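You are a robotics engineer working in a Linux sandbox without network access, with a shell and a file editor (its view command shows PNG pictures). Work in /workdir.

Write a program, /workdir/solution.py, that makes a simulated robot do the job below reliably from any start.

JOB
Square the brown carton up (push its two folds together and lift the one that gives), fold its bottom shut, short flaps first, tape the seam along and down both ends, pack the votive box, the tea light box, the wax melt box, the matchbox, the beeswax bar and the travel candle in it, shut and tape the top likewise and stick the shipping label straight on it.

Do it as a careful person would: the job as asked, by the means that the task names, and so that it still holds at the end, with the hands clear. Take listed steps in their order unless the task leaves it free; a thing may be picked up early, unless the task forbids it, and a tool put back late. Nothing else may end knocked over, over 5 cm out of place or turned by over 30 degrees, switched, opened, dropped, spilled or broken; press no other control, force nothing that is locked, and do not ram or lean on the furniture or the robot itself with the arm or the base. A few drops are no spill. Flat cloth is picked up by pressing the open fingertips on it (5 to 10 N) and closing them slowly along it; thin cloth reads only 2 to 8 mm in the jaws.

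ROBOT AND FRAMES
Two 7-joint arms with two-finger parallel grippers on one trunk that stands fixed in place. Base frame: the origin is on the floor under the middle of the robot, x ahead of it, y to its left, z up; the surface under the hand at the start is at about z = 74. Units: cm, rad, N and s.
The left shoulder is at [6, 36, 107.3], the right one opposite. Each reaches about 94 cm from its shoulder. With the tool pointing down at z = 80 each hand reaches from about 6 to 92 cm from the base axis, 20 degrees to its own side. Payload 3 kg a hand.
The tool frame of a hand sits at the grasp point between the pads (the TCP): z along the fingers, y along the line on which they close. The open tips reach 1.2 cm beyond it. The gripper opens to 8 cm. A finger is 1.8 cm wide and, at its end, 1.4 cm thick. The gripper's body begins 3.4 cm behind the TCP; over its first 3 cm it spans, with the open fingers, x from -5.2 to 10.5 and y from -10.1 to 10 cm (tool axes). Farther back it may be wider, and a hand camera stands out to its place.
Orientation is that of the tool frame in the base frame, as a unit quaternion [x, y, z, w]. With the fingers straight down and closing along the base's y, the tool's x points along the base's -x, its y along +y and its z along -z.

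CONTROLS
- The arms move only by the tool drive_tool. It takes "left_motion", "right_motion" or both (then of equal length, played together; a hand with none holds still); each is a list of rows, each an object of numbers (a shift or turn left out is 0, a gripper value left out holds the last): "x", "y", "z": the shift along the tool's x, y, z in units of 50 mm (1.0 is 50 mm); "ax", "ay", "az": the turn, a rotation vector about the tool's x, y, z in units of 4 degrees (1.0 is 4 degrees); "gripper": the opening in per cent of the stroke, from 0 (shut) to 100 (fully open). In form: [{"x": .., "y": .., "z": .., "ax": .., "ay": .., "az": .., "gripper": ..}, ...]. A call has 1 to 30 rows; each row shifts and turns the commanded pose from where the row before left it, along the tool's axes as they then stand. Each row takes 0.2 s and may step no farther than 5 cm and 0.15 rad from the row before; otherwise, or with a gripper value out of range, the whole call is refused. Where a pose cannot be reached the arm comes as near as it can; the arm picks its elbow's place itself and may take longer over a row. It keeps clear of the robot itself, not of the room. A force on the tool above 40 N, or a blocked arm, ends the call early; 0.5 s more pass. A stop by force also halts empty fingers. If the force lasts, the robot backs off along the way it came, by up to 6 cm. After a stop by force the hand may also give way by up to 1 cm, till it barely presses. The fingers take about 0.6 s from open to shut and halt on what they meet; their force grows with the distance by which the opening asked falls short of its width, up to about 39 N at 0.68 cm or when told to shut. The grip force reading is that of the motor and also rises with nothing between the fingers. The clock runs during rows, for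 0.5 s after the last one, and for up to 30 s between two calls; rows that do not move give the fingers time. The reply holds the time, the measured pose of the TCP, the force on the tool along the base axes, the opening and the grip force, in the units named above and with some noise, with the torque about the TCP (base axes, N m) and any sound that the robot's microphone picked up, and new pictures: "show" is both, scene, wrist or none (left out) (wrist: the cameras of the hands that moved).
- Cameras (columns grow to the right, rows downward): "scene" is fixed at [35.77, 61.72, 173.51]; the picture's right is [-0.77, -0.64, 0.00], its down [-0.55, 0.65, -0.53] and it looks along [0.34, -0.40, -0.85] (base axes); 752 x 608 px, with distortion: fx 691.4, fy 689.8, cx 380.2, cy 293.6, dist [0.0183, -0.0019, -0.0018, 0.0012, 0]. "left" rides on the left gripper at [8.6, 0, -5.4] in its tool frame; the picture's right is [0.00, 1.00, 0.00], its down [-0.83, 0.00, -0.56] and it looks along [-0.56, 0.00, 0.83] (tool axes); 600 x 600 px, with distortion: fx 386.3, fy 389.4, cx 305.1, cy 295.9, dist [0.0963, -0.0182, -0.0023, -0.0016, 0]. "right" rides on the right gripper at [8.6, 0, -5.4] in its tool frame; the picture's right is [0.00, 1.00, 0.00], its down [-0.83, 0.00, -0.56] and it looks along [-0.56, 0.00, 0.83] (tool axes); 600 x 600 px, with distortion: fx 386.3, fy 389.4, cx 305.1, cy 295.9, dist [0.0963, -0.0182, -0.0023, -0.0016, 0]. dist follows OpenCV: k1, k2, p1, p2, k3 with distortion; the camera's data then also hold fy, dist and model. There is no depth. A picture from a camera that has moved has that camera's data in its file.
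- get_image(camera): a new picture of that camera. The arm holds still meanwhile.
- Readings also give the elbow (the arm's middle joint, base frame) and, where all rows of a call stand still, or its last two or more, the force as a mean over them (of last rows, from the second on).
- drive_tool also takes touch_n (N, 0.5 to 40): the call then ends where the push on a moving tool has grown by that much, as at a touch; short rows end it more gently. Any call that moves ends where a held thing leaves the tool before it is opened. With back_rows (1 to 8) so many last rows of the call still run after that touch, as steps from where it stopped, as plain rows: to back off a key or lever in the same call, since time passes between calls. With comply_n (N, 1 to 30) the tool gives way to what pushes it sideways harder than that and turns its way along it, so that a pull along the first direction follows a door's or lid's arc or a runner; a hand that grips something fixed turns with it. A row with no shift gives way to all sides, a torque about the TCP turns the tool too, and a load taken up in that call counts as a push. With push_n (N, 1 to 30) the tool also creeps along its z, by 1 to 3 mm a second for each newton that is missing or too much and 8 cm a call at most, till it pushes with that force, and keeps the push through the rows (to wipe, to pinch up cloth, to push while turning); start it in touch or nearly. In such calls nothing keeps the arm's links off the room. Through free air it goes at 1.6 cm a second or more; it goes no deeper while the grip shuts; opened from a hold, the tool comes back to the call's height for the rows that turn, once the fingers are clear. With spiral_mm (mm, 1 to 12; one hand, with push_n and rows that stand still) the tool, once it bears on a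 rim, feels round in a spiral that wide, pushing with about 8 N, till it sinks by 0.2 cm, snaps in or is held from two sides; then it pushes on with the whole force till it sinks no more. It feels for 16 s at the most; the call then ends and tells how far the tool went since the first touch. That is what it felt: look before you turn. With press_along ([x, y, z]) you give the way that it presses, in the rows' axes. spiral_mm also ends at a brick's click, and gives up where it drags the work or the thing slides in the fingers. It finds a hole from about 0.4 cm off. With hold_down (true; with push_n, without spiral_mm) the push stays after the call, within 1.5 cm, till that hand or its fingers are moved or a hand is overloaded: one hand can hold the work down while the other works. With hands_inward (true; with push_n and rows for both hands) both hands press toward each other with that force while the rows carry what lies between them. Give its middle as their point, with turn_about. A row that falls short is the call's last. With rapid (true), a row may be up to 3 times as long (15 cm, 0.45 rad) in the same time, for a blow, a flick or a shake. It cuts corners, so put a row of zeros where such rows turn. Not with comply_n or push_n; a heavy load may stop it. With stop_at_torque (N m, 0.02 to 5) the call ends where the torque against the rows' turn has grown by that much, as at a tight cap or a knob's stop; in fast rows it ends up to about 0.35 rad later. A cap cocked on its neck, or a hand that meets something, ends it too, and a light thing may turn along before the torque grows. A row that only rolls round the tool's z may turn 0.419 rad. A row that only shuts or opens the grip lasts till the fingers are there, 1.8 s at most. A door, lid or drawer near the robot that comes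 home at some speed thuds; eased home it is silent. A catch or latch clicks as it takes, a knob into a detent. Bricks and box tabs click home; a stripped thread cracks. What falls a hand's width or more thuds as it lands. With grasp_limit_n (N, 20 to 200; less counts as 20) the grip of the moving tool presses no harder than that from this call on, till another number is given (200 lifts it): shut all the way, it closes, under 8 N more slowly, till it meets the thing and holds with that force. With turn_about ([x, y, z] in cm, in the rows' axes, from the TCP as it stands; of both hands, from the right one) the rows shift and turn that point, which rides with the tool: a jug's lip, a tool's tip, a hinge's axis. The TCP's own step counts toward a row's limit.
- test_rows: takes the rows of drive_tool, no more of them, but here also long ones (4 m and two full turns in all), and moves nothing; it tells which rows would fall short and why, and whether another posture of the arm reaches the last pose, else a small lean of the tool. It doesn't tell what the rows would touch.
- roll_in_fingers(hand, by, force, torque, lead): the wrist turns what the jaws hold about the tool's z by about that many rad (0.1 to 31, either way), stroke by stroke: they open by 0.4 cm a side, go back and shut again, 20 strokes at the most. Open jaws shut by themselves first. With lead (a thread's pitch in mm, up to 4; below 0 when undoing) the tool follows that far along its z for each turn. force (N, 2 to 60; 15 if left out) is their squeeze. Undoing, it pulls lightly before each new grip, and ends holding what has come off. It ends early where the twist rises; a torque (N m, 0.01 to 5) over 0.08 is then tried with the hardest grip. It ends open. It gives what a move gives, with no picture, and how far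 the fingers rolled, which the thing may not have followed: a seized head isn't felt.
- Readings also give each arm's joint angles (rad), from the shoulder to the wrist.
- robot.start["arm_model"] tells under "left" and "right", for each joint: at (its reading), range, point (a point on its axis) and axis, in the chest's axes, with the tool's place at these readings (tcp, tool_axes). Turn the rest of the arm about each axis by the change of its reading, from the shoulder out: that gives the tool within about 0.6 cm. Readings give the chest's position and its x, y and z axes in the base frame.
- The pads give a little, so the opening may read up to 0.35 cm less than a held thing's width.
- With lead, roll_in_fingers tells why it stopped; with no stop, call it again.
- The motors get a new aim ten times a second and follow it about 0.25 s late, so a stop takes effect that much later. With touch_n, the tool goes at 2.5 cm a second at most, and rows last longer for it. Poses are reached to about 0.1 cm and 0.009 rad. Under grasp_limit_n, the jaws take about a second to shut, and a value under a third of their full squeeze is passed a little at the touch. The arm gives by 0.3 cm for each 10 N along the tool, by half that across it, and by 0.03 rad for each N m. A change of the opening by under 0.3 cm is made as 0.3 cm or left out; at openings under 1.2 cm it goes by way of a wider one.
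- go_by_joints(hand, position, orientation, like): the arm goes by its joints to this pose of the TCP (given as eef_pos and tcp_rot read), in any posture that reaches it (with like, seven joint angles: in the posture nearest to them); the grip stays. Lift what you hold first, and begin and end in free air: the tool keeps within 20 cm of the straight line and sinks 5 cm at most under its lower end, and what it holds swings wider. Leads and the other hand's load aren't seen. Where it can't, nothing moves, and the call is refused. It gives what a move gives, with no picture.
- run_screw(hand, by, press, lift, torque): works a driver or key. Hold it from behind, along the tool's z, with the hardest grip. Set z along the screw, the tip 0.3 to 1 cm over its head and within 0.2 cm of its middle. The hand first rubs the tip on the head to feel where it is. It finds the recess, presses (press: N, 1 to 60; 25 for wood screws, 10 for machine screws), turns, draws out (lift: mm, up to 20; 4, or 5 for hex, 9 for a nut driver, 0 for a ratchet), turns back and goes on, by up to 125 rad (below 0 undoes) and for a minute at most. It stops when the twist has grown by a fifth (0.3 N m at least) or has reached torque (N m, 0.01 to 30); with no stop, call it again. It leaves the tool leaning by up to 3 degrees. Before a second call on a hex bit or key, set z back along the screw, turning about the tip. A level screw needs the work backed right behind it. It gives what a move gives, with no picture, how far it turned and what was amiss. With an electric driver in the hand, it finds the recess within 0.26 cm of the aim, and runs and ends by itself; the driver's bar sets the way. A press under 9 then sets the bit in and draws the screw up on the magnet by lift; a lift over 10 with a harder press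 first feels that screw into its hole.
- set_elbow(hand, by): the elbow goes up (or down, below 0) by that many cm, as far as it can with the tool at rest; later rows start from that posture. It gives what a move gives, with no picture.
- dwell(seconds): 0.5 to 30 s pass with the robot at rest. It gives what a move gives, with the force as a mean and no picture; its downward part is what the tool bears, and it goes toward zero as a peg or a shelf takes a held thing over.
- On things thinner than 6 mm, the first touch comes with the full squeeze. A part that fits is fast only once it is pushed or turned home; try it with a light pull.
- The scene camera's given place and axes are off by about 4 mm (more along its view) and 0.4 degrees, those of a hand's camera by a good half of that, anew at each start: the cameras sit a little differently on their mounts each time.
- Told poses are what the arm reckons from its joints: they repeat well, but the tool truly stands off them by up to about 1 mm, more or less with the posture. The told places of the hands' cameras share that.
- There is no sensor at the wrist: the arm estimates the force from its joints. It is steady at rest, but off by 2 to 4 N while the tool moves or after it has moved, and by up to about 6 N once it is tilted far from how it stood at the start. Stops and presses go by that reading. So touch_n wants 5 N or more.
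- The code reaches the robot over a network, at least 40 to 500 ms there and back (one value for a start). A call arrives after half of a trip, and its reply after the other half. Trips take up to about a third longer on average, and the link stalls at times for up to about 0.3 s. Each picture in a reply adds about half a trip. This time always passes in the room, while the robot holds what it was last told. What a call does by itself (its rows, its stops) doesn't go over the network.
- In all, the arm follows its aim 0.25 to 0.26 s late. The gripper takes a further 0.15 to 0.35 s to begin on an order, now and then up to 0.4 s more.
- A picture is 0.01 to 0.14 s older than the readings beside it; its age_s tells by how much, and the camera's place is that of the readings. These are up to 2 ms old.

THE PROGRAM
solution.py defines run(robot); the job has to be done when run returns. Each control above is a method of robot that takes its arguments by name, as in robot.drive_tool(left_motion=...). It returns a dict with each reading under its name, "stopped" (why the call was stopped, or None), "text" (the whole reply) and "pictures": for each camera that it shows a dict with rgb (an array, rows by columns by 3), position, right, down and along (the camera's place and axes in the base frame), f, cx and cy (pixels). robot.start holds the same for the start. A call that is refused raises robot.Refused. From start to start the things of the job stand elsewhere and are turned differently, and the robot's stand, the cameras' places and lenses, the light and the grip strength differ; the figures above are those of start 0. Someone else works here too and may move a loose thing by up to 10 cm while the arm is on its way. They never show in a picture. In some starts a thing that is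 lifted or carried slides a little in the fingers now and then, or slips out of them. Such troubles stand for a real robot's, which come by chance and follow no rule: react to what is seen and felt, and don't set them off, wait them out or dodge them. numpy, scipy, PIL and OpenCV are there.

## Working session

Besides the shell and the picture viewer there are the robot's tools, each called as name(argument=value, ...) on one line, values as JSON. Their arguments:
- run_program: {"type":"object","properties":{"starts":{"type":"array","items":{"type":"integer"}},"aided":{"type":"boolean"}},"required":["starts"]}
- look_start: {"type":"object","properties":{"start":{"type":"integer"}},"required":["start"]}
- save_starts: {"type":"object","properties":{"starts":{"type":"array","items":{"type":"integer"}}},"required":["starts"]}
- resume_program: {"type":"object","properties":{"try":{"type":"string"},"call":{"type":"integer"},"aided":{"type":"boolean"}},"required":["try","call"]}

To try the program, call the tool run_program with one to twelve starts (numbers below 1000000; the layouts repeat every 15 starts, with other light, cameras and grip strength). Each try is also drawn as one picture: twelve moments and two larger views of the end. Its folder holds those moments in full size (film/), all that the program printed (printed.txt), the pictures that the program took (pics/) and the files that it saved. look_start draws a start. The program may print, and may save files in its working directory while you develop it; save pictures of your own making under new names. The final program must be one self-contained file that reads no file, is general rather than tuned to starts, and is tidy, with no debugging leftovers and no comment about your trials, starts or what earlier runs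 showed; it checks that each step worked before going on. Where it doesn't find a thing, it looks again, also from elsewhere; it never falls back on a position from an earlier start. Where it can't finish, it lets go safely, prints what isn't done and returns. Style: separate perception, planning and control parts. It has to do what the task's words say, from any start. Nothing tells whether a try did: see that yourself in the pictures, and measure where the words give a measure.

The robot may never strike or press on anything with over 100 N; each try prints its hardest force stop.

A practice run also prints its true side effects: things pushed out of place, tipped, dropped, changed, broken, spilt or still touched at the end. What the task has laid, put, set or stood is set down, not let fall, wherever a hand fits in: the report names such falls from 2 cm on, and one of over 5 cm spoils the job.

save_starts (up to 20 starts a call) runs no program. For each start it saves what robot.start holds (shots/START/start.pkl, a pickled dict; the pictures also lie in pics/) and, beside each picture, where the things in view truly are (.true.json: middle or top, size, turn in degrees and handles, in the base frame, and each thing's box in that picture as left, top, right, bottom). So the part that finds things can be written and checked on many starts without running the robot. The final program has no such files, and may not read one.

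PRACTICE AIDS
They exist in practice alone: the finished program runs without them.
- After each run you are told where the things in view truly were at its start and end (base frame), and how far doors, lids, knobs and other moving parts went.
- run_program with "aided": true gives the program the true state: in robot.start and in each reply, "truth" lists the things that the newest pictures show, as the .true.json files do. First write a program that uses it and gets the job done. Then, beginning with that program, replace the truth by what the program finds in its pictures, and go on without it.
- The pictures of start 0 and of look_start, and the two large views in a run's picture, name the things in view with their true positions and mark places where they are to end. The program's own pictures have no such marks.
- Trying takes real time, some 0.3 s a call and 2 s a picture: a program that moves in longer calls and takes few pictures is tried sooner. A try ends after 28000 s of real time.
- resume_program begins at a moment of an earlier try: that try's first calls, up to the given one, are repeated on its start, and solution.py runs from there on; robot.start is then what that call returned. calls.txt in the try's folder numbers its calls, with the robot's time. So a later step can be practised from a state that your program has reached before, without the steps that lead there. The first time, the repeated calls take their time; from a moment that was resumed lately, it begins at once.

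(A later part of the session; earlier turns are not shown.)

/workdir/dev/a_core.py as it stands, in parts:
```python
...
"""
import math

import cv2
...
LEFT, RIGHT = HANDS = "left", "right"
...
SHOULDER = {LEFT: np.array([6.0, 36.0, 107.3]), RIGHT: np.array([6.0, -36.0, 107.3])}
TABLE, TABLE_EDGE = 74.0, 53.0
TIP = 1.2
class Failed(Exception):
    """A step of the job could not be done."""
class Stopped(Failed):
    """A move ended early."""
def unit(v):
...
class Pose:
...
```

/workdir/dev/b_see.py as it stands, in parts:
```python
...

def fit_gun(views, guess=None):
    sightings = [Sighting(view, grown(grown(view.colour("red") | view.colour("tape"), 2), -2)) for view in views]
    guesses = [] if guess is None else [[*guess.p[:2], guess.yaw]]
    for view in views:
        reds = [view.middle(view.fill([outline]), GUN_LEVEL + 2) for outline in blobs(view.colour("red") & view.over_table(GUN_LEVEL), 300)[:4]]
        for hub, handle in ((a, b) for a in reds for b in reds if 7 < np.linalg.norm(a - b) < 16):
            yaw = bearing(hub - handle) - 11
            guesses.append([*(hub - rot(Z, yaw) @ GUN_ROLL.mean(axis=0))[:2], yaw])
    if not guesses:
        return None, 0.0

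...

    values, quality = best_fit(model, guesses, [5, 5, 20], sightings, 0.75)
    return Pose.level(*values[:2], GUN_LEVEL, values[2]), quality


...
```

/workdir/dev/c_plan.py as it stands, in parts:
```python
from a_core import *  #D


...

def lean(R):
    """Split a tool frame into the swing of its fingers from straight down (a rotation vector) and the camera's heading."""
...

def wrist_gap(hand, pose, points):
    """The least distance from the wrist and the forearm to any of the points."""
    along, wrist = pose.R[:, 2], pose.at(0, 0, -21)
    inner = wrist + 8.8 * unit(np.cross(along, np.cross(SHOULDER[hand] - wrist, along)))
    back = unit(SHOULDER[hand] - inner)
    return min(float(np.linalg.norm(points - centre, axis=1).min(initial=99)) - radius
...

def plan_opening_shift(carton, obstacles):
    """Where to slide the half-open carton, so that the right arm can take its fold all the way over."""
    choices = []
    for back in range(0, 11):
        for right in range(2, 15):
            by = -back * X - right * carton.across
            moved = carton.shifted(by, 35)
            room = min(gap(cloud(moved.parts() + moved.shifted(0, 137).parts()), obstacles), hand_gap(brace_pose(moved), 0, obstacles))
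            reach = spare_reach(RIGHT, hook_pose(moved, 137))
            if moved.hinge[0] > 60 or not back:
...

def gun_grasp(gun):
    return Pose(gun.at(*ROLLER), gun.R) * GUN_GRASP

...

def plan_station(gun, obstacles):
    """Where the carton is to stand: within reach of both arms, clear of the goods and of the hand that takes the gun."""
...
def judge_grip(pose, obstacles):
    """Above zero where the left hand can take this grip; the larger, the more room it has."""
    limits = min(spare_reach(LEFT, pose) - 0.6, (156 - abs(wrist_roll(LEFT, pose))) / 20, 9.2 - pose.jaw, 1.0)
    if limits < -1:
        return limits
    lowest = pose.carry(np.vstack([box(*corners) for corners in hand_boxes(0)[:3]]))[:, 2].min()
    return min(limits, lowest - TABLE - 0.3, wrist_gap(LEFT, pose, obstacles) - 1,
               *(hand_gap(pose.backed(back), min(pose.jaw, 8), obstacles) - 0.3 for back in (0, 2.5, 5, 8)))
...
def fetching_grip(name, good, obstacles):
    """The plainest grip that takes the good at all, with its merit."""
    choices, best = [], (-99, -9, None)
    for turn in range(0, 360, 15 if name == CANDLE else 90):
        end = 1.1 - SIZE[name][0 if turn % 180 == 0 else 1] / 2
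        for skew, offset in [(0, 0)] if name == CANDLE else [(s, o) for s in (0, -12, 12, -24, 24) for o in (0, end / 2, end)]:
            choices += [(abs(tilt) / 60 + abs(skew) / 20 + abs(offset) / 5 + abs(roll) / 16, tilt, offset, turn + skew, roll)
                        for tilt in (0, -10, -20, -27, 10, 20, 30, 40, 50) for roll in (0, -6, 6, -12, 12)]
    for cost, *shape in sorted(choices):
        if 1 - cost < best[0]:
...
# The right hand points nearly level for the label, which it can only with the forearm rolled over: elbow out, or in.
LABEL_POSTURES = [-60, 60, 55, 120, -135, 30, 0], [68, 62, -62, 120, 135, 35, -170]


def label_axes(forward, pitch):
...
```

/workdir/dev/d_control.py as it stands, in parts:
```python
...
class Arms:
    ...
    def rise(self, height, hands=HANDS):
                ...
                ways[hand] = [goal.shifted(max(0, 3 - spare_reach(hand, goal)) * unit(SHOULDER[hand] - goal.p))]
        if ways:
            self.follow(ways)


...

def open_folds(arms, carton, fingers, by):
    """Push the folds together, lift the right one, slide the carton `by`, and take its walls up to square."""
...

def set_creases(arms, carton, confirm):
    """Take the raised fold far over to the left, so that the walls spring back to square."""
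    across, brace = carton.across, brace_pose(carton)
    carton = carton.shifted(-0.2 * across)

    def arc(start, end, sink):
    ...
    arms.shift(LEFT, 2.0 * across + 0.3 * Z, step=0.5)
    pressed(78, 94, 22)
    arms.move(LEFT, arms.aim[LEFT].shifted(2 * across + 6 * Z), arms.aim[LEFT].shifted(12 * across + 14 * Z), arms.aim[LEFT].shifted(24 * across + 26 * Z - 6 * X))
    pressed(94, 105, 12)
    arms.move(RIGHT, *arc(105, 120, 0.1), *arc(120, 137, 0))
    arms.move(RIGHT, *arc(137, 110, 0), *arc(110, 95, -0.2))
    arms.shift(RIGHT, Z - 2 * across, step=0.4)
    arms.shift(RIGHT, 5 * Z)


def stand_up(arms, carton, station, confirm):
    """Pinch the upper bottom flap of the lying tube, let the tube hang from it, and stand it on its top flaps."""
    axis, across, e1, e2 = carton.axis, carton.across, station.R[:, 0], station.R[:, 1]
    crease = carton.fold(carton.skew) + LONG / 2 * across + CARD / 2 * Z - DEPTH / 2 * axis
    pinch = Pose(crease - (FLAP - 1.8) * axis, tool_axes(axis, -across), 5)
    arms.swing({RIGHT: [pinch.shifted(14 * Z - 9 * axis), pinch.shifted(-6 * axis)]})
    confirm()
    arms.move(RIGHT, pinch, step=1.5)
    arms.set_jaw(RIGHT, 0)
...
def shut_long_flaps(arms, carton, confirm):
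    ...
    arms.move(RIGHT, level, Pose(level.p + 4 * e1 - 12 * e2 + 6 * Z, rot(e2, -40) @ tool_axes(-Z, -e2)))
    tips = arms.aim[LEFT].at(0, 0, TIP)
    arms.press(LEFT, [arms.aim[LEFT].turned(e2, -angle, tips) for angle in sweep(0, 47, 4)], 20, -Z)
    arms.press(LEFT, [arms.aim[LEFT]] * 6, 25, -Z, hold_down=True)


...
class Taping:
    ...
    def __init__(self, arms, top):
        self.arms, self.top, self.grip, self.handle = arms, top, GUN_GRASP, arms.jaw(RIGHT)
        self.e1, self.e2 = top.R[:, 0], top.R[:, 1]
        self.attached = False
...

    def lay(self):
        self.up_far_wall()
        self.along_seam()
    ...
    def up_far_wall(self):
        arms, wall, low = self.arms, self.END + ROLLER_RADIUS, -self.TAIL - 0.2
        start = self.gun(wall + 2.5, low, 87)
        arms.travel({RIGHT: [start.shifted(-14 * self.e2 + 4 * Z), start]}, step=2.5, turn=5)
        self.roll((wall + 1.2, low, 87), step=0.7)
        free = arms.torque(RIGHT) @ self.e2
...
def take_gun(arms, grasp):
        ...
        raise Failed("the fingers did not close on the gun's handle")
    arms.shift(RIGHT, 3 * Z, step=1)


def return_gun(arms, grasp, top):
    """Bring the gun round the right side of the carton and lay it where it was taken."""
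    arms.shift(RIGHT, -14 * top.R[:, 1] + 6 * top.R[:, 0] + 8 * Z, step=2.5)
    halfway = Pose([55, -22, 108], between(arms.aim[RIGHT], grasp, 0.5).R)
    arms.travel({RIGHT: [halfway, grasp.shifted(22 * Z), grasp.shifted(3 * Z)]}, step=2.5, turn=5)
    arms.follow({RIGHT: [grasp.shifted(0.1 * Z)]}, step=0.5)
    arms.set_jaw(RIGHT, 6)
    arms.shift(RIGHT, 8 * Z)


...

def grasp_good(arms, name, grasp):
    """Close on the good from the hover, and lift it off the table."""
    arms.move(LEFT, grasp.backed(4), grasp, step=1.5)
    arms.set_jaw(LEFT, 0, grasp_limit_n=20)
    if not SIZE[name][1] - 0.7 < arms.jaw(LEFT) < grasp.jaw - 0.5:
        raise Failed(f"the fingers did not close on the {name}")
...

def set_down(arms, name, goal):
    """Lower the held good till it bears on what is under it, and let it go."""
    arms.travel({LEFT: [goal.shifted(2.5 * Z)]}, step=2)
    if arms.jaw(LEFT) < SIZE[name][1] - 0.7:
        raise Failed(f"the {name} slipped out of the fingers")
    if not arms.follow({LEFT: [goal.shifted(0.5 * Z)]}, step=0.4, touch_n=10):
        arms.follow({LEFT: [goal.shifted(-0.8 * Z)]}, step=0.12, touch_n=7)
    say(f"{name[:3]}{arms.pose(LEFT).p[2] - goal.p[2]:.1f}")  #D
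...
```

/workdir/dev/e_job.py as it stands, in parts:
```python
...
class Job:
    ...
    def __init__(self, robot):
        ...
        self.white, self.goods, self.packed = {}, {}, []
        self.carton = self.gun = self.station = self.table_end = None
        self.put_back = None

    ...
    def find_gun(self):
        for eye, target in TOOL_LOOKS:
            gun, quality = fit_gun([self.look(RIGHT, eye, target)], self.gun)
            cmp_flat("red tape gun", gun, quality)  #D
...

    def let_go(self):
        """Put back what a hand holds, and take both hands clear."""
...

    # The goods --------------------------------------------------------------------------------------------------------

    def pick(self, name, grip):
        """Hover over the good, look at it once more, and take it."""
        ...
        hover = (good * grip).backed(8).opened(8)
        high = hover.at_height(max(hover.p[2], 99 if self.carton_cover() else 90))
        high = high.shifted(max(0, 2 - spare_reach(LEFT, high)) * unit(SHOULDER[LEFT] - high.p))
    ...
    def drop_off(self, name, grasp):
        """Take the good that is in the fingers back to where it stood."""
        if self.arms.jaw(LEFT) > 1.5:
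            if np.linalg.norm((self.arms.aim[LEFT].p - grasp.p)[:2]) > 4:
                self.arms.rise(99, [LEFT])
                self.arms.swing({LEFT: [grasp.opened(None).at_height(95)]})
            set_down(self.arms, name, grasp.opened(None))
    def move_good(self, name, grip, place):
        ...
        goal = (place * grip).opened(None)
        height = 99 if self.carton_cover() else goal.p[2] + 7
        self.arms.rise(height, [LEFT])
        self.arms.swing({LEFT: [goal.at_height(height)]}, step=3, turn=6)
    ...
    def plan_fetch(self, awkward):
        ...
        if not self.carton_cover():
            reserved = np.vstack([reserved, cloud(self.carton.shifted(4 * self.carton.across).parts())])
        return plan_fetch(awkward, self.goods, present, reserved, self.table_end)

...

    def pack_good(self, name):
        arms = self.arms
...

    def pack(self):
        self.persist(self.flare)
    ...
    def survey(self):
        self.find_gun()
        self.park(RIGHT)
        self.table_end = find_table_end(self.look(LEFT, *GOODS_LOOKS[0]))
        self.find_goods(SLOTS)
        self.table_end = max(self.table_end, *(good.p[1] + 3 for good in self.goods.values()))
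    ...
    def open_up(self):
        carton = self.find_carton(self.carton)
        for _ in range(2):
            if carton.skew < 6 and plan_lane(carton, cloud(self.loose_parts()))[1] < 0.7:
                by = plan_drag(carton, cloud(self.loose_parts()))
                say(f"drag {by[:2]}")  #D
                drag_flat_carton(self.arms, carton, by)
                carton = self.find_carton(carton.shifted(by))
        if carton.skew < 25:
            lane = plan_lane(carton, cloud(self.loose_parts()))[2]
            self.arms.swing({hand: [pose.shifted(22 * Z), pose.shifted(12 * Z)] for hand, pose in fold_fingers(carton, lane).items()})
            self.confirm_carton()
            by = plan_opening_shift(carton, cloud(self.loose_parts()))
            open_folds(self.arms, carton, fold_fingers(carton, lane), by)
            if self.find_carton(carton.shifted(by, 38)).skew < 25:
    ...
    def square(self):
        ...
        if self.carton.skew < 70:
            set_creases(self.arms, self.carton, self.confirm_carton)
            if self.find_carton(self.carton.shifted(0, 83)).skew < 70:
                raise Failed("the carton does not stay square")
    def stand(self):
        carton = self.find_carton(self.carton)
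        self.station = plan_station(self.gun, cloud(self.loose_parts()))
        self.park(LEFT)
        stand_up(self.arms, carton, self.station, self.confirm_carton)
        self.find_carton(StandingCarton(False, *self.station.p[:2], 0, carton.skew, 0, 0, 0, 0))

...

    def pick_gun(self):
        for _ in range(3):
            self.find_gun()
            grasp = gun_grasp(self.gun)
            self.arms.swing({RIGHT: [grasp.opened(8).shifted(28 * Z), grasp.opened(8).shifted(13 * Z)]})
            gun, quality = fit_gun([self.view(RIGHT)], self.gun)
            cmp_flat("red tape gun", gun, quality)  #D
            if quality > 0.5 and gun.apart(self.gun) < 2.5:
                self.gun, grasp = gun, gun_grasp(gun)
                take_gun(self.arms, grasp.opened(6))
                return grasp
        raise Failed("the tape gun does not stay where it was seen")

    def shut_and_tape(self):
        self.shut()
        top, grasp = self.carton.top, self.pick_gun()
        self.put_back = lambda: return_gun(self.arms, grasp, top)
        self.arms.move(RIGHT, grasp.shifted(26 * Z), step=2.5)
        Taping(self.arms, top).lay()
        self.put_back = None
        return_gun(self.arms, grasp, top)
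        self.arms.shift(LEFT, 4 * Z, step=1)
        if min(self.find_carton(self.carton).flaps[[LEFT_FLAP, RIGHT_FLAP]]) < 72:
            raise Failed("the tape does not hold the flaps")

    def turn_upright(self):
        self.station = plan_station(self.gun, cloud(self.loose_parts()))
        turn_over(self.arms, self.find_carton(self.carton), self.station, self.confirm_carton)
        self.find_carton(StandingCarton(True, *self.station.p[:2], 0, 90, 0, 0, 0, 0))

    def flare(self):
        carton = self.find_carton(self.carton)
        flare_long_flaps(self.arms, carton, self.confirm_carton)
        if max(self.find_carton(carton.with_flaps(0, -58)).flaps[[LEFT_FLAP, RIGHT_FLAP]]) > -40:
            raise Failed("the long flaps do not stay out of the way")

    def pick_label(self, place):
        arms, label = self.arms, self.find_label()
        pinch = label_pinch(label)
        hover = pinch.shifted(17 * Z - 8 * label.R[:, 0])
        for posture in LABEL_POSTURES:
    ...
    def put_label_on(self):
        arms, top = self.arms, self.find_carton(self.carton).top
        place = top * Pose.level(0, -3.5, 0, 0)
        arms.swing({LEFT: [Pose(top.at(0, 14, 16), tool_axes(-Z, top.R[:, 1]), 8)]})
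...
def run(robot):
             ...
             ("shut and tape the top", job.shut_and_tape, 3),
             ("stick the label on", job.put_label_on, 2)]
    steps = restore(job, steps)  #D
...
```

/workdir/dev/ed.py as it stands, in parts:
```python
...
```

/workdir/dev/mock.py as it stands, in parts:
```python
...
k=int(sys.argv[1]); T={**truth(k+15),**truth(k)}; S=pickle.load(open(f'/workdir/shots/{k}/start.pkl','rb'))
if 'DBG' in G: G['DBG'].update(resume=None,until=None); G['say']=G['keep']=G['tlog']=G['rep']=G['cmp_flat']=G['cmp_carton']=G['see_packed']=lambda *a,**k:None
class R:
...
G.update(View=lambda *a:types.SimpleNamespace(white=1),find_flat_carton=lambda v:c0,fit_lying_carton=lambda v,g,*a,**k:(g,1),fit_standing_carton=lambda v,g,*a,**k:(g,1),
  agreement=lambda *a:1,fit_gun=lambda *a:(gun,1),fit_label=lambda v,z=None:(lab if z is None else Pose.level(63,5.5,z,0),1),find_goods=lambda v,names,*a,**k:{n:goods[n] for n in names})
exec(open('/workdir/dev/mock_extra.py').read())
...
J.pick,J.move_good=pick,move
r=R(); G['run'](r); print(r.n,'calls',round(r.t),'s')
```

View /workdir/dev/m.png

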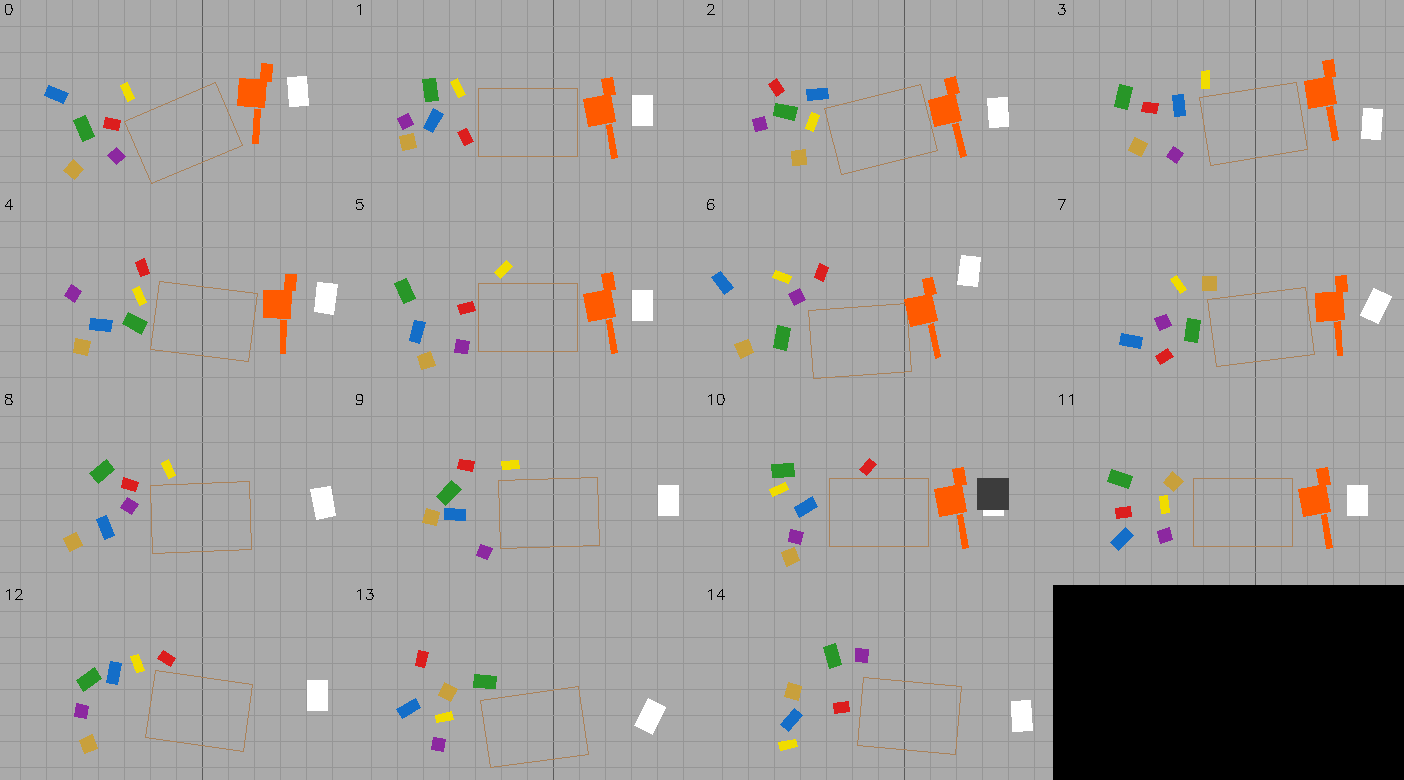

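```bash
cd /workdir/dev; cp -r /workdir/dev /tmp/dev_ctx7; cat > /tmp/e1.py <<'E'
from ed import sub
# --- planning
sub('c_plan.py','''def plan_opening_shift(carton, obstacles):
    """Where to slide the half-open carton, so that the right arm can take its fold all the way over."""
    choices = []
    for back in range(0, 11):
        for right in range(2, 15):
            by = -back * X - right * carton.across
            moved = carton.shifted(by, 35)
            room = min(gap(cloud(moved.parts() + moved.shifted(0, 137).parts()), obstacles), hand_gap(brace_pose(moved), 0, obstacles))
''','''def brace_room(carton, lane, obstacles):
    brace = brace_pose(carton).shifted(lane * carton.axis)
    return min(hand_gap(brace.shifted(out * carton.across), 0, obstacles) for out in (0, 2))


def plan_creasing_lane(carton, obstacles):
    """Where along the tube the one hand has room to brace it, and the other can reach over."""
    def merit(lane):
        reach = spare_reach(RIGHT, hook_pose(carton, 137).shifted(lane * carton.axis))
        return min(brace_room(carton, lane, obstacles), 0.8) + min(reach, 0.8) - abs(lane) / 10

    return max((-3, -2, -1, 0, 1, 2, 3), key=merit)


def plan_opening_shift(carton, lane, obstacles):
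    """Where to slide the half-open carton, so that the right arm can take its fold all the way over."""
    choices = []
    for back in range(0, 11):
        for right in range(2, 15):
            by = -back * X - right * carton.across
            moved = carton.shifted(by, 35)
            room = min(gap(cloud(moved.parts() + moved.shifted(0, 137).parts()), obstacles), brace_room(moved, lane, obstacles))
''')
sub('c_plan.py','''def plan_station(gun, obstacles):''','''def held_gun(hand, grip):
    return [(hand * grip.inverse()).carry(part - ROLLER) for part in GUN_PARTS]


def carried_low(hand, grip):
    """The hand at the height where the gun in it passes just over the goods, and its body over the feeder."""
    gun, body = np.vstack(held_gun(hand, grip)), hand.carry(box(*hand_boxes(0)[0]))
    return hand.shifted(max(TABLE + 4.5 - gun[:, 2].min(), LABEL_LEVEL + 2 - body[:, 2].min()) * Z)


def gun_turn(flat, raised, grip):
    """Low waypoints over the gun's place that turn the hand from `flat` to the orientation `raised`, with no swing sideways."""
    way, drawn_in = [], max(flat.p[0] - 70, 0) * X
    for share in np.linspace(0, 1, 10):
        camera = unit(flat.R[:, 0] + share * (raised[:, 0] - flat.R[:, 0]))
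        fingers = flat.R[:, 2] + min(1.5 * share, 1) * (raised[:, 2] - flat.R[:, 2])
        R = tool_axes(fingers - camera * (camera @ fingers), camera)
        way.append(carried_low(Pose(flat.p - min(2 * share, 1) * drawn_in, R), grip))
    return way


def beside(top, hand):
    """The hand moved sideways till the gun in it is clear of the carton's right wall."""
    return hand.shifted(min(-15 - top.local(hand.p)[1], 0) * top.R[:, 1])


def plan_station(gun, obstacles):''')
# --- perception
sub('b_see.py','''def fit_gun(views, guess=None):
    sightings = [Sighting(view, grown(grown(view.colour("red") | view.colour("tape"), 2), -2)) for view in views]
    guesses = [] if guess is None else [[*guess.p[:2], guess.yaw]]
    for view in views:
        reds = [view.middle(view.fill([outline]), GUN_LEVEL + 2) for outline in blobs(view.colour("red") & view.over_table(GUN_LEVEL), 300)[:4]]
        for hub, handle in ((a, b) for a in reds for b in reds if 7 < np.linalg.norm(a - b) < 16):
            yaw = bearing(hub - handle) - 11
            guesses.append([*(hub - rot(Z, yaw) @ GUN_ROLL.mean(axis=0))[:2], yaw])
''','''def gun_sighting(view):
    return Sighting(view, grown(grown(view.colour("red") | view.colour("tape"), 2), -2))


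def fit_gun(view, guess=None):
    guesses = [] if guess is None else [[*guess.p[:2], guess.yaw]]
    reds = [view.middle(view.fill([outline]), GUN_LEVEL + 2) for outline in blobs(view.colour("red") & view.over_table(GUN_LEVEL), 300)[:4]]
    for hub, handle in ((a, b) for a in reds for b in reds if 7 < np.linalg.norm(a - b) < 16):
        yaw = bearing(hub - handle) - 11
        guesses.append([*(hub - rot(Z, yaw) @ GUN_ROLL.mean(axis=0))[:2], yaw])
''')
sub('b_see.py','''    values, quality = best_fit(model, guesses, [5, 5, 20], sightings, 0.75)
    return Pose.level(*values[:2], GUN_LEVEL, values[2]), quality
''','''    values, quality = best_fit(model, guesses, [5, 5, 20], [gun_sighting(view)], 0.75)
    return Pose.level(*values[:2], GUN_LEVEL, values[2]), quality


def fit_gun_grip(view, hand, grip):
    """Where the hand is on the gun that it holds, which can slide and turn between the pads."""
    def slid(values):
        return Pose(grip.p + [values[0], 0, values[1]], rot(Y, values[2]) @ grip.R)

    def model(values):
        return [(hand * slid(values).inverse()).carry(part - ROLLER) for part in (GUN_HANDLE, GUN_ROLL)]

    guesses = [[0, 0, 0], [-3, 0, 0], [-6, 0, 0], [0, 0, 15], [0, 0, -15]]
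    values, quality = best_fit(model, guesses, [3, 1, 10], [gun_sighting(view)], 0.75)
    say(f"grip {values.round(1).tolist()} q{quality:.2f}".replace(", ", ","))  #D
    return slid(values), quality
''')
sub('b_see.py','from a_core import *  #D','from a_core import *  #D\nfrom dbg2 import say  #D')
sub('e_job.py','fit_gun([self.look(RIGHT, eye, target)], self.gun)','fit_gun(self.look(RIGHT, eye, target), self.gun)')
# --- control
sub('d_control.py','''        if ways:
            self.follow(ways)
''','''        why = ways and self.follow(ways)
        if why and self.reply["stopped"]:
            raise Stopped(why)
''')
sub('d_control.py','''    pressed(78, 94, 22)
    arms.move(LEFT, arms.aim[LEFT].shifted(2 * across + 6 * Z), arms.aim[LEFT].shifted(12 * across + 14 * Z), arms.aim[LEFT].shifted(24 * across + 26 * Z - 6 * X))
    pressed(94, 105, 12)
    arms.move(RIGHT, *arc(105, 120, 0.1), *arc(120, 137, 0))
''','''    pressed(78, 94, 22)
    summit = arms.aim[RIGHT].p[2] + SHORT * (1 - sin(94))
    arms.move(LEFT, *[arms.aim[LEFT].shifted(by) for by in (2 * across + 6 * Z, 12 * across + 14 * Z, 24 * across + 26 * Z - 6 * X)])
    # Unbraced, the carton may slide under the push; how far the fold has sunk tells how far it has really gone over.
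    for _ in range(5):
        pressed(94, 100, 22)
        sunk = summit - arms.aim[RIGHT].p[2]
        say(f"sunk{sunk:.2f}")  #D
        if sunk > 0.4:
            break
    else:
        raise Failed("the carton slides instead of folding over")
    skew = min(90 + math.degrees(math.acos(1 - sunk / SHORT)), 118)
    say(f"slid{(arms.aim[RIGHT].p - hook_pose(carton, skew).p) @ across:.1f},{(arms.aim[RIGHT].p - hook_pose(carton, skew).p)[2]:.1f}")  #D
    carton = carton.shifted((arms.aim[RIGHT].p - hook_pose(carton, skew).p) @ across * across)
    arms.move(RIGHT, *arc(skew, 120, 0.1), *arc(120, 137, 0))
''')
sub('d_control.py','''    tips = arms.aim[LEFT].at(0, 0, TIP)
    arms.press(LEFT, [arms.aim[LEFT].turned(e2, -angle, tips) for angle in sweep(0, 47, 4)], 20, -Z)
    arms.press(LEFT, [arms.aim[LEFT]] * 6, 25, -Z, hold_down=True)
''','''    leaning = arms.aim[LEFT]
    arms.press(LEFT, [leaning.turned(e2, tilt - 18, leaning.at(0, 0, TIP)).shifted(0.9 * (abs(sin(tilt)) - sin(18)) * Z)
                      for tilt in sweep(18, -29, 4)], 12, -Z)
    arms.press(LEFT, [arms.aim[LEFT]] * 8, 25, -Z, hold_down=True)
''')
sub('d_control.py','''        self.arms, self.top, self.grip, self.handle = arms, top, GUN_GRASP, arms.jaw(RIGHT)
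''','''        self.arms, self.top, self.grip, self.handle = arms, top, GUN_GRASP, arms.jaw(RIGHT)
''')
sub('d_control.py','''    def lay(self):
        self.up_far_wall()''','''    def approach(self):
        """Carry the gun low from its place to the far wall."""
        arms, start = self.arms, self.gun(self.END + ROLLER_RADIUS + 2.5, -self.TAIL - 0.2, 87)
        low = carried_low(start, self.grip)
        arms.move(RIGHT, *gun_turn(arms.aim[RIGHT], start.R, self.grip), step=2.5, turn=5)
        arms.travel({RIGHT: [beside(self.top, low), low, start]}, step=2.5)

    def lay(self):
        self.up_far_wall()''')
sub('d_control.py','''        start = self.gun(wall + 2.5, low, 87)
        arms.travel({RIGHT: [start.shifted(-14 * self.e2 + 4 * Z), start]}, step=2.5, turn=5)
''','')
sub('d_control.py','''    arms.shift(RIGHT, 3 * Z, step=1)


def return_gun(arms, grasp, top):
    """Bring the gun round the right side of the carton and lay it where it was taken."""
    arms.shift(RIGHT, -14 * top.R[:, 1] + 6 * top.R[:, 0] + 8 * Z, step=2.5)
    halfway = Pose([55, -22, 108], between(arms.aim[RIGHT], grasp, 0.5).R)
    arms.travel({RIGHT: [halfway, grasp.shifted(22 * Z), grasp.shifted(3 * Z)]}, step=2.5, turn=5)
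    arms.follow({RIGHT: [grasp.shifted(0.1 * Z)]}, step=0.5)
    arms.set_jaw(RIGHT, 6)
    arms.shift(RIGHT, 8 * Z)
''','''

def return_gun(arms, place, grip, top):
    """Carry the gun round the right side of the carton to just over its place."""
    way = gun_turn(gun_grasp(place, grip), arms.aim[RIGHT].R, grip)
    arms.travel({RIGHT: [beside(top, arms.aim[RIGHT].shifted(Z)), *way[::-1]]}, step=2.5, turn=5)


def lay_gun_down(arms, grasp):
    arms.move(RIGHT, grasp.shifted(2.5 * Z), step=1)
    arms.follow({RIGHT: [grasp.shifted(-0.3 * Z)]}, step=0.3, touch_n=10)
    say(f"gun{arms.pose(RIGHT).p[2] - grasp.p[2]:.1f}")  #D
    arms.set_jaw(RIGHT, 6)
    arms.shift(RIGHT, 8 * Z)
''')
sub('c_plan.py','''def gun_grasp(gun):
    return Pose(gun.at(*ROLLER), gun.R) * GUN_GRASP''','''def gun_grasp(gun, grip=GUN_GRASP):
    return Pose(gun.at(*ROLLER), gun.R) * grip''')
# --- job
sub('e_job.py','''        self.carton = self.gun = self.station = self.table_end = None
''','''        self.carton = self.gun = self.gun_place = self.station = self.table_end = None
''')
sub('e_job.py','''        self.find_gun()
        self.park(RIGHT)
        self.table_end''','''        self.find_gun()
        self.gun_place = self.gun
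        self.park(RIGHT)
        self.table_end''')
s=open('e_job.py').read()
a=s.index('    def pick_gun(self):'); b=s.index('    def turn_upright(self):')
s=s[:a]+'''    def pick_gun(self):
        self.find_gun()
        grasp = gun_grasp(self.gun).opened(8)
        self.arms.swing({RIGHT: [grasp.shifted(28 * Z), grasp.shifted(13 * Z)]})
        gun, quality = fit_gun(self.view(RIGHT), self.gun)
        cmp_flat("red tape gun", gun, quality)  #D
        if quality < 0.5 or gun.apart(self.gun) > 2.5:
            raise Failed("the tape gun is not where it was seen")
        self.gun, self.put_back = gun, self.put_gun_back
        take_gun(self.arms, gun_grasp(gun).opened(6))

    def gun_grip(self):
        """How the gun now sits in the hand, as its camera shows it."""
        if self.arms.jaw(RIGHT) < 1.5:
            raise Failed("the gun has slipped out of the fingers")
        grip, quality = fit_gun_grip(self.view(RIGHT), self.arms.pose(RIGHT), GUN_GRASP)
        return grip if quality > 0.5 else GUN_GRASP

    def put_gun_back(self):
        return_gun(self.arms, self.gun_place, self.gun_grip(), self.carton.top)
        lay_gun_down(self.arms, gun_grasp(self.gun_place, self.gun_grip()))
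        self.gun, self.put_back = self.gun_place, None

    def bring_gun(self):
        """Bring the gun to the far wall, held just as it was taken."""
        self.pick_gun()
        taping, grip = Taping(self.arms, self.carton.top), self.gun_grip()
        taping.approach()
        if self.gun_grip().inverse().apart(grip.inverse(), 0) > 0.8:
            raise Failed("the gun has slid in the fingers")
        return taping

    def shut_and_tape(self):
        self.shut()
        self.persist(self.bring_gun, hands=[RIGHT]).lay()
        try:
            self.put_gun_back()
        except Failed as why:
            print(f"Trying again: {why}")
            failed(self)  #D
            self.let_go([RIGHT])
        self.arms.shift(LEFT, 4 * Z, step=1)
        if min(self.find_carton(self.carton).flaps[[LEFT_FLAP, RIGHT_FLAP]]) < 72:
            raise Failed("the tape does not hold the flaps")

'''+s[b:]
a=s.index('    def let_go(self):'); b=s.index('    # The goods ---')
s=s[:a]+'''    def let_go(self, hands=HANDS):
        """Put back what is held, and take the hands clear."""
        arms, put_back, self.put_back = self.arms, self.put_back, None
        for hand in hands:
            arms.forget_aim(hand)
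        try:
            if put_back:
                put_back()
        except Failed as why:
            print(f"Could not put it back: {why}")
            failed(self)  #D
        for hand in hands:
            if arms.aim[hand].p[2] < 105:
                arms.set_jaw(hand, min(arms.jaw(hand) + 1.5, 8))
                arms.follow({hand: [arms.aim[hand].backed(4)]}, step=1)
        with contextlib.suppress(Stopped):
            arms.rise(108, hands)

    def persist(self, step, *arguments, tries=3, hands=HANDS):
        """Do a step that begins by looking and ends by checking, anew where it fails."""
        for _ in range(tries - 1):
            try:
                return step(*arguments)
            except Failed as why:
                print(f"Trying again: {why}")
                failed(self)  #D
                self.let_go(hands)
        return step(*arguments)

'''+s[b:]
open('e_job.py','w').write(s)
sub('a_core.py','import math\n','import contextlib\nimport math\n')
sub('e_job.py','''            by = plan_opening_shift(carton, cloud(self.loose_parts()))
            open_folds''','''            open_folds''')
sub('e_job.py','''            lane = plan_lane(carton, cloud(self.loose_parts()))[2]
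''','''            lane = plan_lane(carton, cloud(self.loose_parts()))[2]
            by = plan_opening_shift(carton, lane, cloud(self.loose_parts()))
            self.make_room(carton.shifted(by, 35), lane)
''')
sub('e_job.py','''            set_creases(self.arms, self.carton, self.confirm_carton)
''','''            lane = plan_creasing_lane(self.carton, cloud(self.loose_parts()))
            self.make_room(self.carton, lane)
            set_creases(self.arms, self.carton, lane, self.confirm_carton)
''')
sub('d_control.py','''def set_creases(arms, carton, confirm):
    """Take the raised fold far over to the left, so that the walls spring back to square."""
    across, brace = carton.across, brace_pose(carton)
    carton = carton.shifted(-0.2 * across)
''','''def set_creases(arms, carton, lane, confirm):
    """Take the raised fold far over to the left, so that the walls spring back to square."""
    across, brace = carton.across, brace_pose(carton).shifted(lane * carton.axis)
    carton = carton.shifted(lane * carton.axis - 0.2 * across)
''')
sub('e_job.py','''    def pack_good(self, name):''','''    def make_room(self, carton, lane):
        """Fetch the goods away that stand where the left hand is to brace the carton."""
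        for name in list(self.goods):
            fetch = brace_room(carton, lane, goods_cloud({name: self.goods[name]})) < 0.1 and self.plan_fetch([name])
            if fetch:
                say(f"room {name}")  #D
                self.move_good(*fetch)
                self.park(LEFT)

    def pack_good(self, name):''')
sub('e_job.py','''            reserved = np.vstack([reserved, cloud(self.carton.shifted(4 * self.carton.across).parts())])
''','''            brace = [brace_pose(self.carton).carry(box(*corners)) for corners in hand_boxes(0)[:3]]
            reserved = np.vstack([reserved, cloud(self.carton.shifted(4 * self.carton.across).parts() + brace)])
''')
sub('e_job.py','''        high = hover.at_height(max(hover.p[2], 99 if self.carton_cover() else 90))''','''        high = hover.at_height(max(hover.p[2], self.over_carton(), 90))''')
sub('e_job.py','''        height = 99 if self.carton_cover() else goal.p[2] + 7
''','''        height = max(self.over_carton(), goal.p[2] + 6)
''')
sub('e_job.py','''    def pick(self, name, grip):''','''    def over_carton(self):
        """The height at which a hand with a good passes over the carton."""
        return np.vstack(self.carton.parts())[:, 2].max() + 6.5

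    def pick(self, name, grip):''')
sub('e_job.py','''        carton = self.find_carton(self.carton)
        self.station = plan_station(self.gun, cloud(self.loose_parts()))
        self.park(LEFT)
        stand_up(self.arms, carton, self.station, self.confirm_carton)
        self.find_carton(StandingCarton(False, *self.station.p[:2], 0, carton.skew, 0, 0, 0, 0))
''','''        if isinstance(self.carton, LyingCarton):
            carton, self.station = self.find_carton(self.carton), plan_station(self.gun, cloud(self.loose_parts()))
            self.park(LEFT)
            stand_up(self.arms, carton, self.station, self.confirm_carton)
            self.carton = StandingCarton(False, *self.station.p[:2], 0, carton.skew, 0, 0, 0, 0)
        self.find_carton(self.carton)
''')
sub('e_job.py','''        self.station = plan_station(self.gun, cloud(self.loose_parts()))
        turn_over(self.arms, self.find_carton(self.carton), self.station, self.confirm_carton)
        self.find_carton(StandingCarton(True, *self.station.p[:2], 0, 90, 0, 0, 0, 0))
''','''        if not self.carton.upright:
            self.station = plan_station(self.gun, cloud(self.loose_parts()))
            turn_over(self.arms, self.find_carton(self.carton), self.station, self.confirm_carton)
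            self.carton = StandingCarton(True, *self.station.p[:2], 0, 90, 0, 0, 0, 0)
        self.find_carton(self.carton)
''')
sub('mock.py',"agreement=lambda *a:1,","agreement=lambda *a:1,find_table_end=lambda v:62,fit_gun_grip=lambda v,h,g:(g,1),")
sub('mock.py',"G['say']=G['keep']","G['failed']=lambda j:__import__('traceback').print_exc(limit=-2); G['say']=G['keep']")
sub('mock.py',"r=R(); G['run'](r)","""sc=G['set_creases']
def creases(*a):
    try: sc(*a)
    except G['Failed']: pass
G['set_creases']=creases
r=R(); G['run'](r)""")
E
python /tmp/e1.py && python build.py && for k in 0 3 6 13; do echo == $k; timeout 250 python mock.py $k 2>&1 | tail -12; done
```

```text
Traceback (most recent call last):
  File "/tmp/e1.py", line 1, in <module>
    from ed import sub
ModuleNotFoundError: No module named 'ed'
```

```bash
cd /workdir/dev; PYTHONPATH=. python /tmp/e1.py && python build.py && for k in 0 3 6 13; do echo == $k; timeout 130 python mock.py $k 2>&1 | tail -12; done
```

```text
1989 lines
== 0
The carton is packed, taped and labelled.
446 calls 883 s
== 3
The carton is packed, taped and labelled.
503 calls 994 s
== 6
  File "solution.py", line 1963, in put_label_on
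    raise Failed("the label does not lie straight on the carton")
Failed: the label does not lie straight on the carton
Traceback (most recent call last):
  File "solution.py", line 1690, in persist
    return step(*arguments)
  File "solution.py", line 1963, in put_label_on
    raise Failed("the label does not lie straight on the carton")
Failed: the label does not lie straight on the carton
Trying again: the label does not lie straight on the carton
Stopped: the label does not lie straight on the carton. Not done: stick the label on.
541 calls 1065 s
== 13
The carton is packed, taped and labelled.
464 calls 921 s
```

```bash
cd /workdir/dev; cat > /tmp/e2.py <<'E'
from ed import sub
sub('c_plan.py','''def wrist_gap(hand, pose, points):
    """The least distance from the wrist and the forearm to any of the points."""
    along, wrist = pose.R[:, 2], pose.at(0, 0, -21)
    inner = wrist + 8.8 * unit(np.cross(along, np.cross(SHOULDER[hand] - wrist, along)))
    back''','''def wrist_gap(hand, pose, points):
    """The least distance from the wrist and the forearm to any of the points."""
    wrist, inner = pose.at(0, 0, -21), forearm_end(hand, pose)
    back''')
sub('c_plan.py','''def lean(R):''','''def forearm_end(hand, pose):
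    along, wrist = pose.R[:, 2], pose.at(0, 0, -21)
    return wrist + 8.8 * unit(np.cross(along, np.cross(SHOULDER[hand] - wrist, along)))


def wrist_bend(hand, pose):
    """About how far the fingers point up from the line of the forearm, which they can by 27."""
    line, along = forearm_end(hand, pose) - SHOULDER[hand], pose.R[:, 2]
    length = np.linalg.norm(line)
    forearm = math.acos(min((39.3 ** 2 + length ** 2 - 32.7 ** 2) / (2 * 39.3 * length), 1)) - math.asin(line[2] / length)
    return 12 + math.degrees(forearm - math.atan2(-along[2], along[:2] @ unit(line[:2])))


def lean(R):''')
sub('c_plan.py','''    limits = min(spare_reach(LEFT, pose) - 0.6, (156 - abs(wrist_roll(LEFT, pose))) / 20, 9.2 - pose.jaw, 1.0)
    if limits < -1:
        return limits
''','''    reach = spare_reach(LEFT, pose) - 0.6
    limits = min(max(reach, reach / 2), (156 - abs(wrist_roll(LEFT, pose))) / 20, 9.2 - pose.jaw, 1.0)
    if limits < -0.6:
        return limits
''')
sub('c_plan.py','''    return min(limits, lowest - TABLE - 0.3, wrist_gap''','''    return min(limits, (28 - wrist_bend(LEFT, pose)) / 5, lowest - TABLE - 0.3, wrist_gap''')
sub('c_plan.py','''        end = 1.1 - SIZE[name][0 if turn % 180 == 0 else 1] / 2
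        for skew, offset in [(0, 0)] if name == CANDLE else [(s, o) for s in (0, -12, 12, -24, 24) for o in (0, end / 2, end)]:
            choices += [(abs(tilt) / 60 + abs(skew) / 20 + abs(offset) / 5 + abs(roll) / 16, tilt, offset, turn + skew, roll)
                        for tilt in (0, -10, -20, -27, 10, 20, 30, 40, 50) for roll in (0, -6, 6, -12, 12)]
''','''        end = -0.8 if name == CANDLE else 1.1 - SIZE[name][0 if turn % 180 == 0 else 1] / 2
        for skew in [0] if name == CANDLE else [0, -12, 12, -24, 24]:
            shapes = [(tilt, offset, roll, 0) for tilt in (0, -10, -20, -27, 10, 20, 30, 40, 50) for offset in (0, end / 2, end) for roll in (0, -6, 6, -12, 12)]
            shapes += [(tilt, end - beyond, 0, beyond) for tilt in (40, 45, 50) for beyond in (0.4, 0.8, 1.2, 1.6)]
            choices += [(abs(tilt) / 60 + abs(skew) / 20 + abs(offset) / 5 + abs(roll) / 16 + 2 * beyond ** 2, tilt, offset, turn + skew, roll)
                        for tilt, offset, roll, beyond in shapes]
''')
sub('c_plan.py','''    choices, best = [], (-99, -9, None)''','''    choices, best = [], (-999, -9, None)''')
sub('d_control.py','''    arms.move(LEFT, grasp.backed(4), grasp, step=1.5)
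    arms.set_jaw''','''    why = arms.follow({LEFT: [grasp.backed(4), grasp]}, step=1.5)
    if why and arms.aim[LEFT].apart(grasp, 3) > 0.7:
        raise Stopped(why)
    arms.set_jaw''')
sub('d_control.py','''def set_down(arms, name, goal):''','''def set_down(arms, name, goal, feel=True):''')
sub('d_control.py','''    if not arms.follow({LEFT: [goal.shifted(0.5 * Z)]}, step=0.4, touch_n=10):
''','''    if not arms.follow({LEFT: [goal.shifted(0.5 * Z)]}, step=0.4, touch_n=10) and feel:
''')
s=open('e_job.py').read()
a=s.index('    def pack_good(self, name):'); b=s.index('    def pack(self):')
s=s[:a]+'''    def ready_grip(self, name):
        """The grip that takes the good for packing, once it or its neighbours have been moved to allow one."""
        for _ in range(5):
            self.find_goods([name])
            merit, grip = packing_grip(name, self.goods[name], np.vstack([self.packing_obstacles(), goods_cloud(self.goods, name)]))
            if merit > 0:
                return grip
            fetch = self.plan_fetch([name])
            if not fetch:
                break
            self.move_good(*fetch)
        raise Failed(f"there is no way to take the {name}")

    def pack_good(self, name):
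        arms, floor = self.arms, self.carton.floor
        self.pick(name, self.ready_grip(name))
        goal = (slot_pose(self.carton, name) * grip_on(name, *SLOTS[name][2:])).opened(None)
        try:
            arms.rise(self.over_carton(), [LEFT])
            arms.swing({LEFT: [goal.at_height(self.over_carton())]}, step=3, turn=6)
            set_down(arms, name, goal, feel=name != TEA)
        except Failed as why:
            failed(self)  #D
            arms.forget_aim(LEFT)
            if arms.jaw(LEFT) > SIZE[name][1] - 0.7 and self.holds(name) or np.linalg.norm((arms.aim[LEFT].p - goal.p)[:2]) > 3:
                raise
            print(f"The {name} has slipped into the carton: {why}")
        self.put_back = None
        self.packed.append(name)
        del self.goods[name]
        if name == TEA:
            push_aside(arms, floor)
        arms.shift(LEFT, 4 * Z, step=1)
        arms.rise(101, [LEFT])
        see_packed(self, name)  #D

'''+s[b:]
s=s.replace('''arms.jaw(LEFT) > SIZE[name][1] - 0.7 and self.holds(name) or''','''holds(arms, name) or''')
s=s.replace('''        if self.arms.jaw(LEFT) > 1.5:
            if np''','''        if holds(self.arms, name):
            if np''')
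s=s.replace('''                self.arms.rise(99, [LEFT])
                self.arms.swing({LEFT: [grasp.opened(None).at_height(95)]})''','''                self.arms.rise(self.over_carton(), [LEFT])
                self.arms.swing({LEFT: [grasp.opened(None).at_height(self.arms.aim[LEFT].p[2])]})''')
s=s.replace('''        self.park(LEFT)
        stuck, quality = fit_label(self.look(RIGHT, place.at(-14, -8, 28), place.p), top.p[2])
        cmp_flat("shipping label", stuck, quality); say(f"label off {top.local(stuck.p).round(1)} {stuck.yaw - top.yaw:.1f}" if stuck else "")  #D
        if quality < 0.6 or stuck.apart(place) > 3:
            raise Failed("the label does not lie straight on the carton")
''','''        self.park(LEFT)

    def check_label(self):
        place = self.carton.top * LABEL_PLACE
        for eye in (place.at(-14, -8, 28), place.at(-6, -16, 28), place.at(-18, 2, 30)):
            stuck, quality = fit_label(self.look(RIGHT, eye, place.p), place.p[2])
            cmp_flat("shipping label", stuck, quality); say(f"label off {place.local(stuck.p).round(1)} {stuck.yaw - place.yaw:.1f}" if stuck else "")  #D
            if quality > 0.6 and stuck.apart(place) < 3:
                return
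        raise Failed("the label does not lie straight on the carton")
''')
s=s.replace('place = top * Pose.level(0, -3.5, 0, 0)','place = top * LABEL_PLACE')
s=s.replace('''("stick the label on", job.put_label_on, 2)]''','''("stick the label on", job.put_label_on, 3),
             ("get the label straight", job.check_label, 1)]''')
open('e_job.py','w').write(s)
sub('c_plan.py','''LABEL_POSTURES = [-60, 60, 55, 120, -135, 30, 0], [68, 62, -62, 120, 135, 35, -170]
''','''LABEL_POSTURES = [-60, 60, 55, 120, -135, 30, 0], [68, 62, -62, 120, 135, 35, -170]
LABEL_PLACE = Pose.level(0, -3.5, 0, 0)
''')
sub('d_control.py','''def grasp_good(arms, name, grasp):''','''def holds(arms, name):
    return arms.jaw(LEFT) > min(SIZE[name]) - 0.5


def grasp_good(arms, name, grasp):''')
sub('d_control.py','''    if not SIZE[name][1] - 0.7 < arms.jaw(LEFT) < grasp.jaw - 0.5:''','''    if not holds(arms, name) or arms.jaw(LEFT) > grasp.jaw - 0.5:''')
sub('d_control.py','''    if arms.jaw(LEFT) < SIZE[name][1] - 0.7:
        raise Failed(f"the {name} slipped''','''    if not holds(arms, name):
        raise Failed(f"the {name} slipped''')
E
PYTHONPATH=. python /tmp/e2.py; grep -h -B1 -A3 "left the tool\|left the" ../runs/066_start19/log.txt | cut -c1-420 | head -12
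cat > /tmp/t1.py <<'E'
from c_plan import *
from layouts import truth
import time
for name,p,yaw in ((CANDLE,(93.8,12.5),0),(TEA,(94.2,66.3),-20),(TEA,(94.2,66.3),20),(MATCHES,(94,16),30),(WAX,(95,30),40),(VOTIVE,(94,14),20)):
    g=Pose.level(*p,74,yaw); t=time.time(); m,gr=fetching_grip(name,g,np.array([[60.,0,74]]))
    print(name,round(np.linalg.norm((g.p-SHOULDER[LEFT])[:2]),1),round(m,2),gr.p.round(1),round(math.degrees(math.acos(-gr.R[2,2]))),round(spare_reach(LEFT,g*gr),2),round(wrist_bend(LEFT,g*gr)),round(time.time()-t,1))
    f=plan_fetch([name],{name:g},np.array([[60.,0,74]]),np.array([[60.,0,74]]),67.5); print('  ',f and (f[2].p,round(f[2].yaw)))
print(truth(6)[TEA])
E
PYTHONPATH=. python /tmp/t1.py; python tplan.py
```

```text
[205] turn: C209 64,7,-8 s88; C229 63,8,-1 s88; 
[229] pack: C233 63,8,-1 s88; C248 63,8,-1 s88; tea-0.1; vot0.1; !298 rise<pack_good<pack: stopped in row 1 (left hand): the held thing left the tool; the commanded pose is now the measured one; 
FAILED@300 the travel candle slipped out of the fingers pack_good:1692;  L[63.1,4.2,83.3]F[0,0,0]w0.0 R[44.0,-36.0,110.0]F[0,0,0]w8.0; tra-0.1; wax0.0; wax0.0; mat0.3; bee0.1; bee-0.0; 
[409] shut: C415 63,8,0 s88; C431 62,8,0 s88; C453 63,9,-1 s88; !461 shut_and_tape: stopped in row 3 (right hand): the held thing left the tool; the commanded pose is now the measured one; 
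FAILED@461 stopped in row 3 (right hand): the held thing left the tool; the comma shut_and_tape:1794 move:1013;  L[60.0,7.9,85.9]F[-6,5,26]w8.0 R[70.3,-31.1,87.4]F[0,0,1]w0.0; C473 61,9,-1 s88; 12.5,-5.3T-0.2F-3 12.5,-5.2T-0.8F-3 |touch; 12.1,-5.0T-1.5F-3r 11.2,2.0T-0.3F-4rr |top; 10.4,1.0T-0.2F2 10.1,1.0T-0.2F4 9.4,1.0T-0.2F5 4.9,1.0T-0.1F6r -10.1,1.0T-0.7F6rrrrrr |near; -13.6,1.0T-0.3F-3 -13.6,-0.7T0.1F-1 -12.4,-1.
[526] stick: C530 61,9,-2 s88; label F[-6,0,21]w8.0 F[3,2,5]w0.0; label off [-0.1 -3.4  0. ] -0.7; 
0 | 0s
1 | 0s
2 | mat:1.0t-20r0>66,48 0s
3 bee:0.9t30r0>72,52 | tea:1.0t0r0>72,32 wax:1.0t-10r0>62,47 2s
4 mat:0.6t40r0>72,52 | wax:1.0t-20r0>66,41 bee:1.0t-10r0>66,48 2s
5 bee:0.5t40r0>78,45 | 1s
6 mat:0.9t-27r0>72,58 bee:0.4t20r12>68,68 | tea:1.0t40r0>80,62 4s
7 tra:1.0t-20r0>74,48 wax:1.0t0r0>80,40 | 12s
8 bee:1.0t40r6>73,48 | vot:0.9t-10r0>66,40 wax:1.0t-20r6>62,48 2s
9 bee:0.5t40r0>60,48 | vot:1.0t-20r0>66,38 wax:1.0t0r0>72,48 mat:0.7t-27r0>72,48 2s
10 wax:0.5t-26r12>66,52 mat:0.3t40r0>76,60 | 4s
11 | wax:1.0t30r0>62,48 0s
12 bee:0.6t20r0>67,36 mat:0.4t45r0>64,52 | wax:1.0t-10r0>74,47 4s
13 mat:0.6t40r0>61,56 | 1s
14 wax:1.0t30r6>64,32 vot:0.9t45r0>74,52 | mat:0.9t-27r0>68,48 5sTraceback (most recent call last):
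  File "/tmp/t1.py", line 1, in <module>
    from c_plan import *
  File "/workdir/dev/c_plan.py", line 1, in <module>
    from a_core import *  #D
    ^^^^^^^^^^^^^^^^^^^^
  File "/workdir/dev/a_core.py", line 9, in <module>
    import cv2
ModuleNotFoundError: No module named 'cv2'
```

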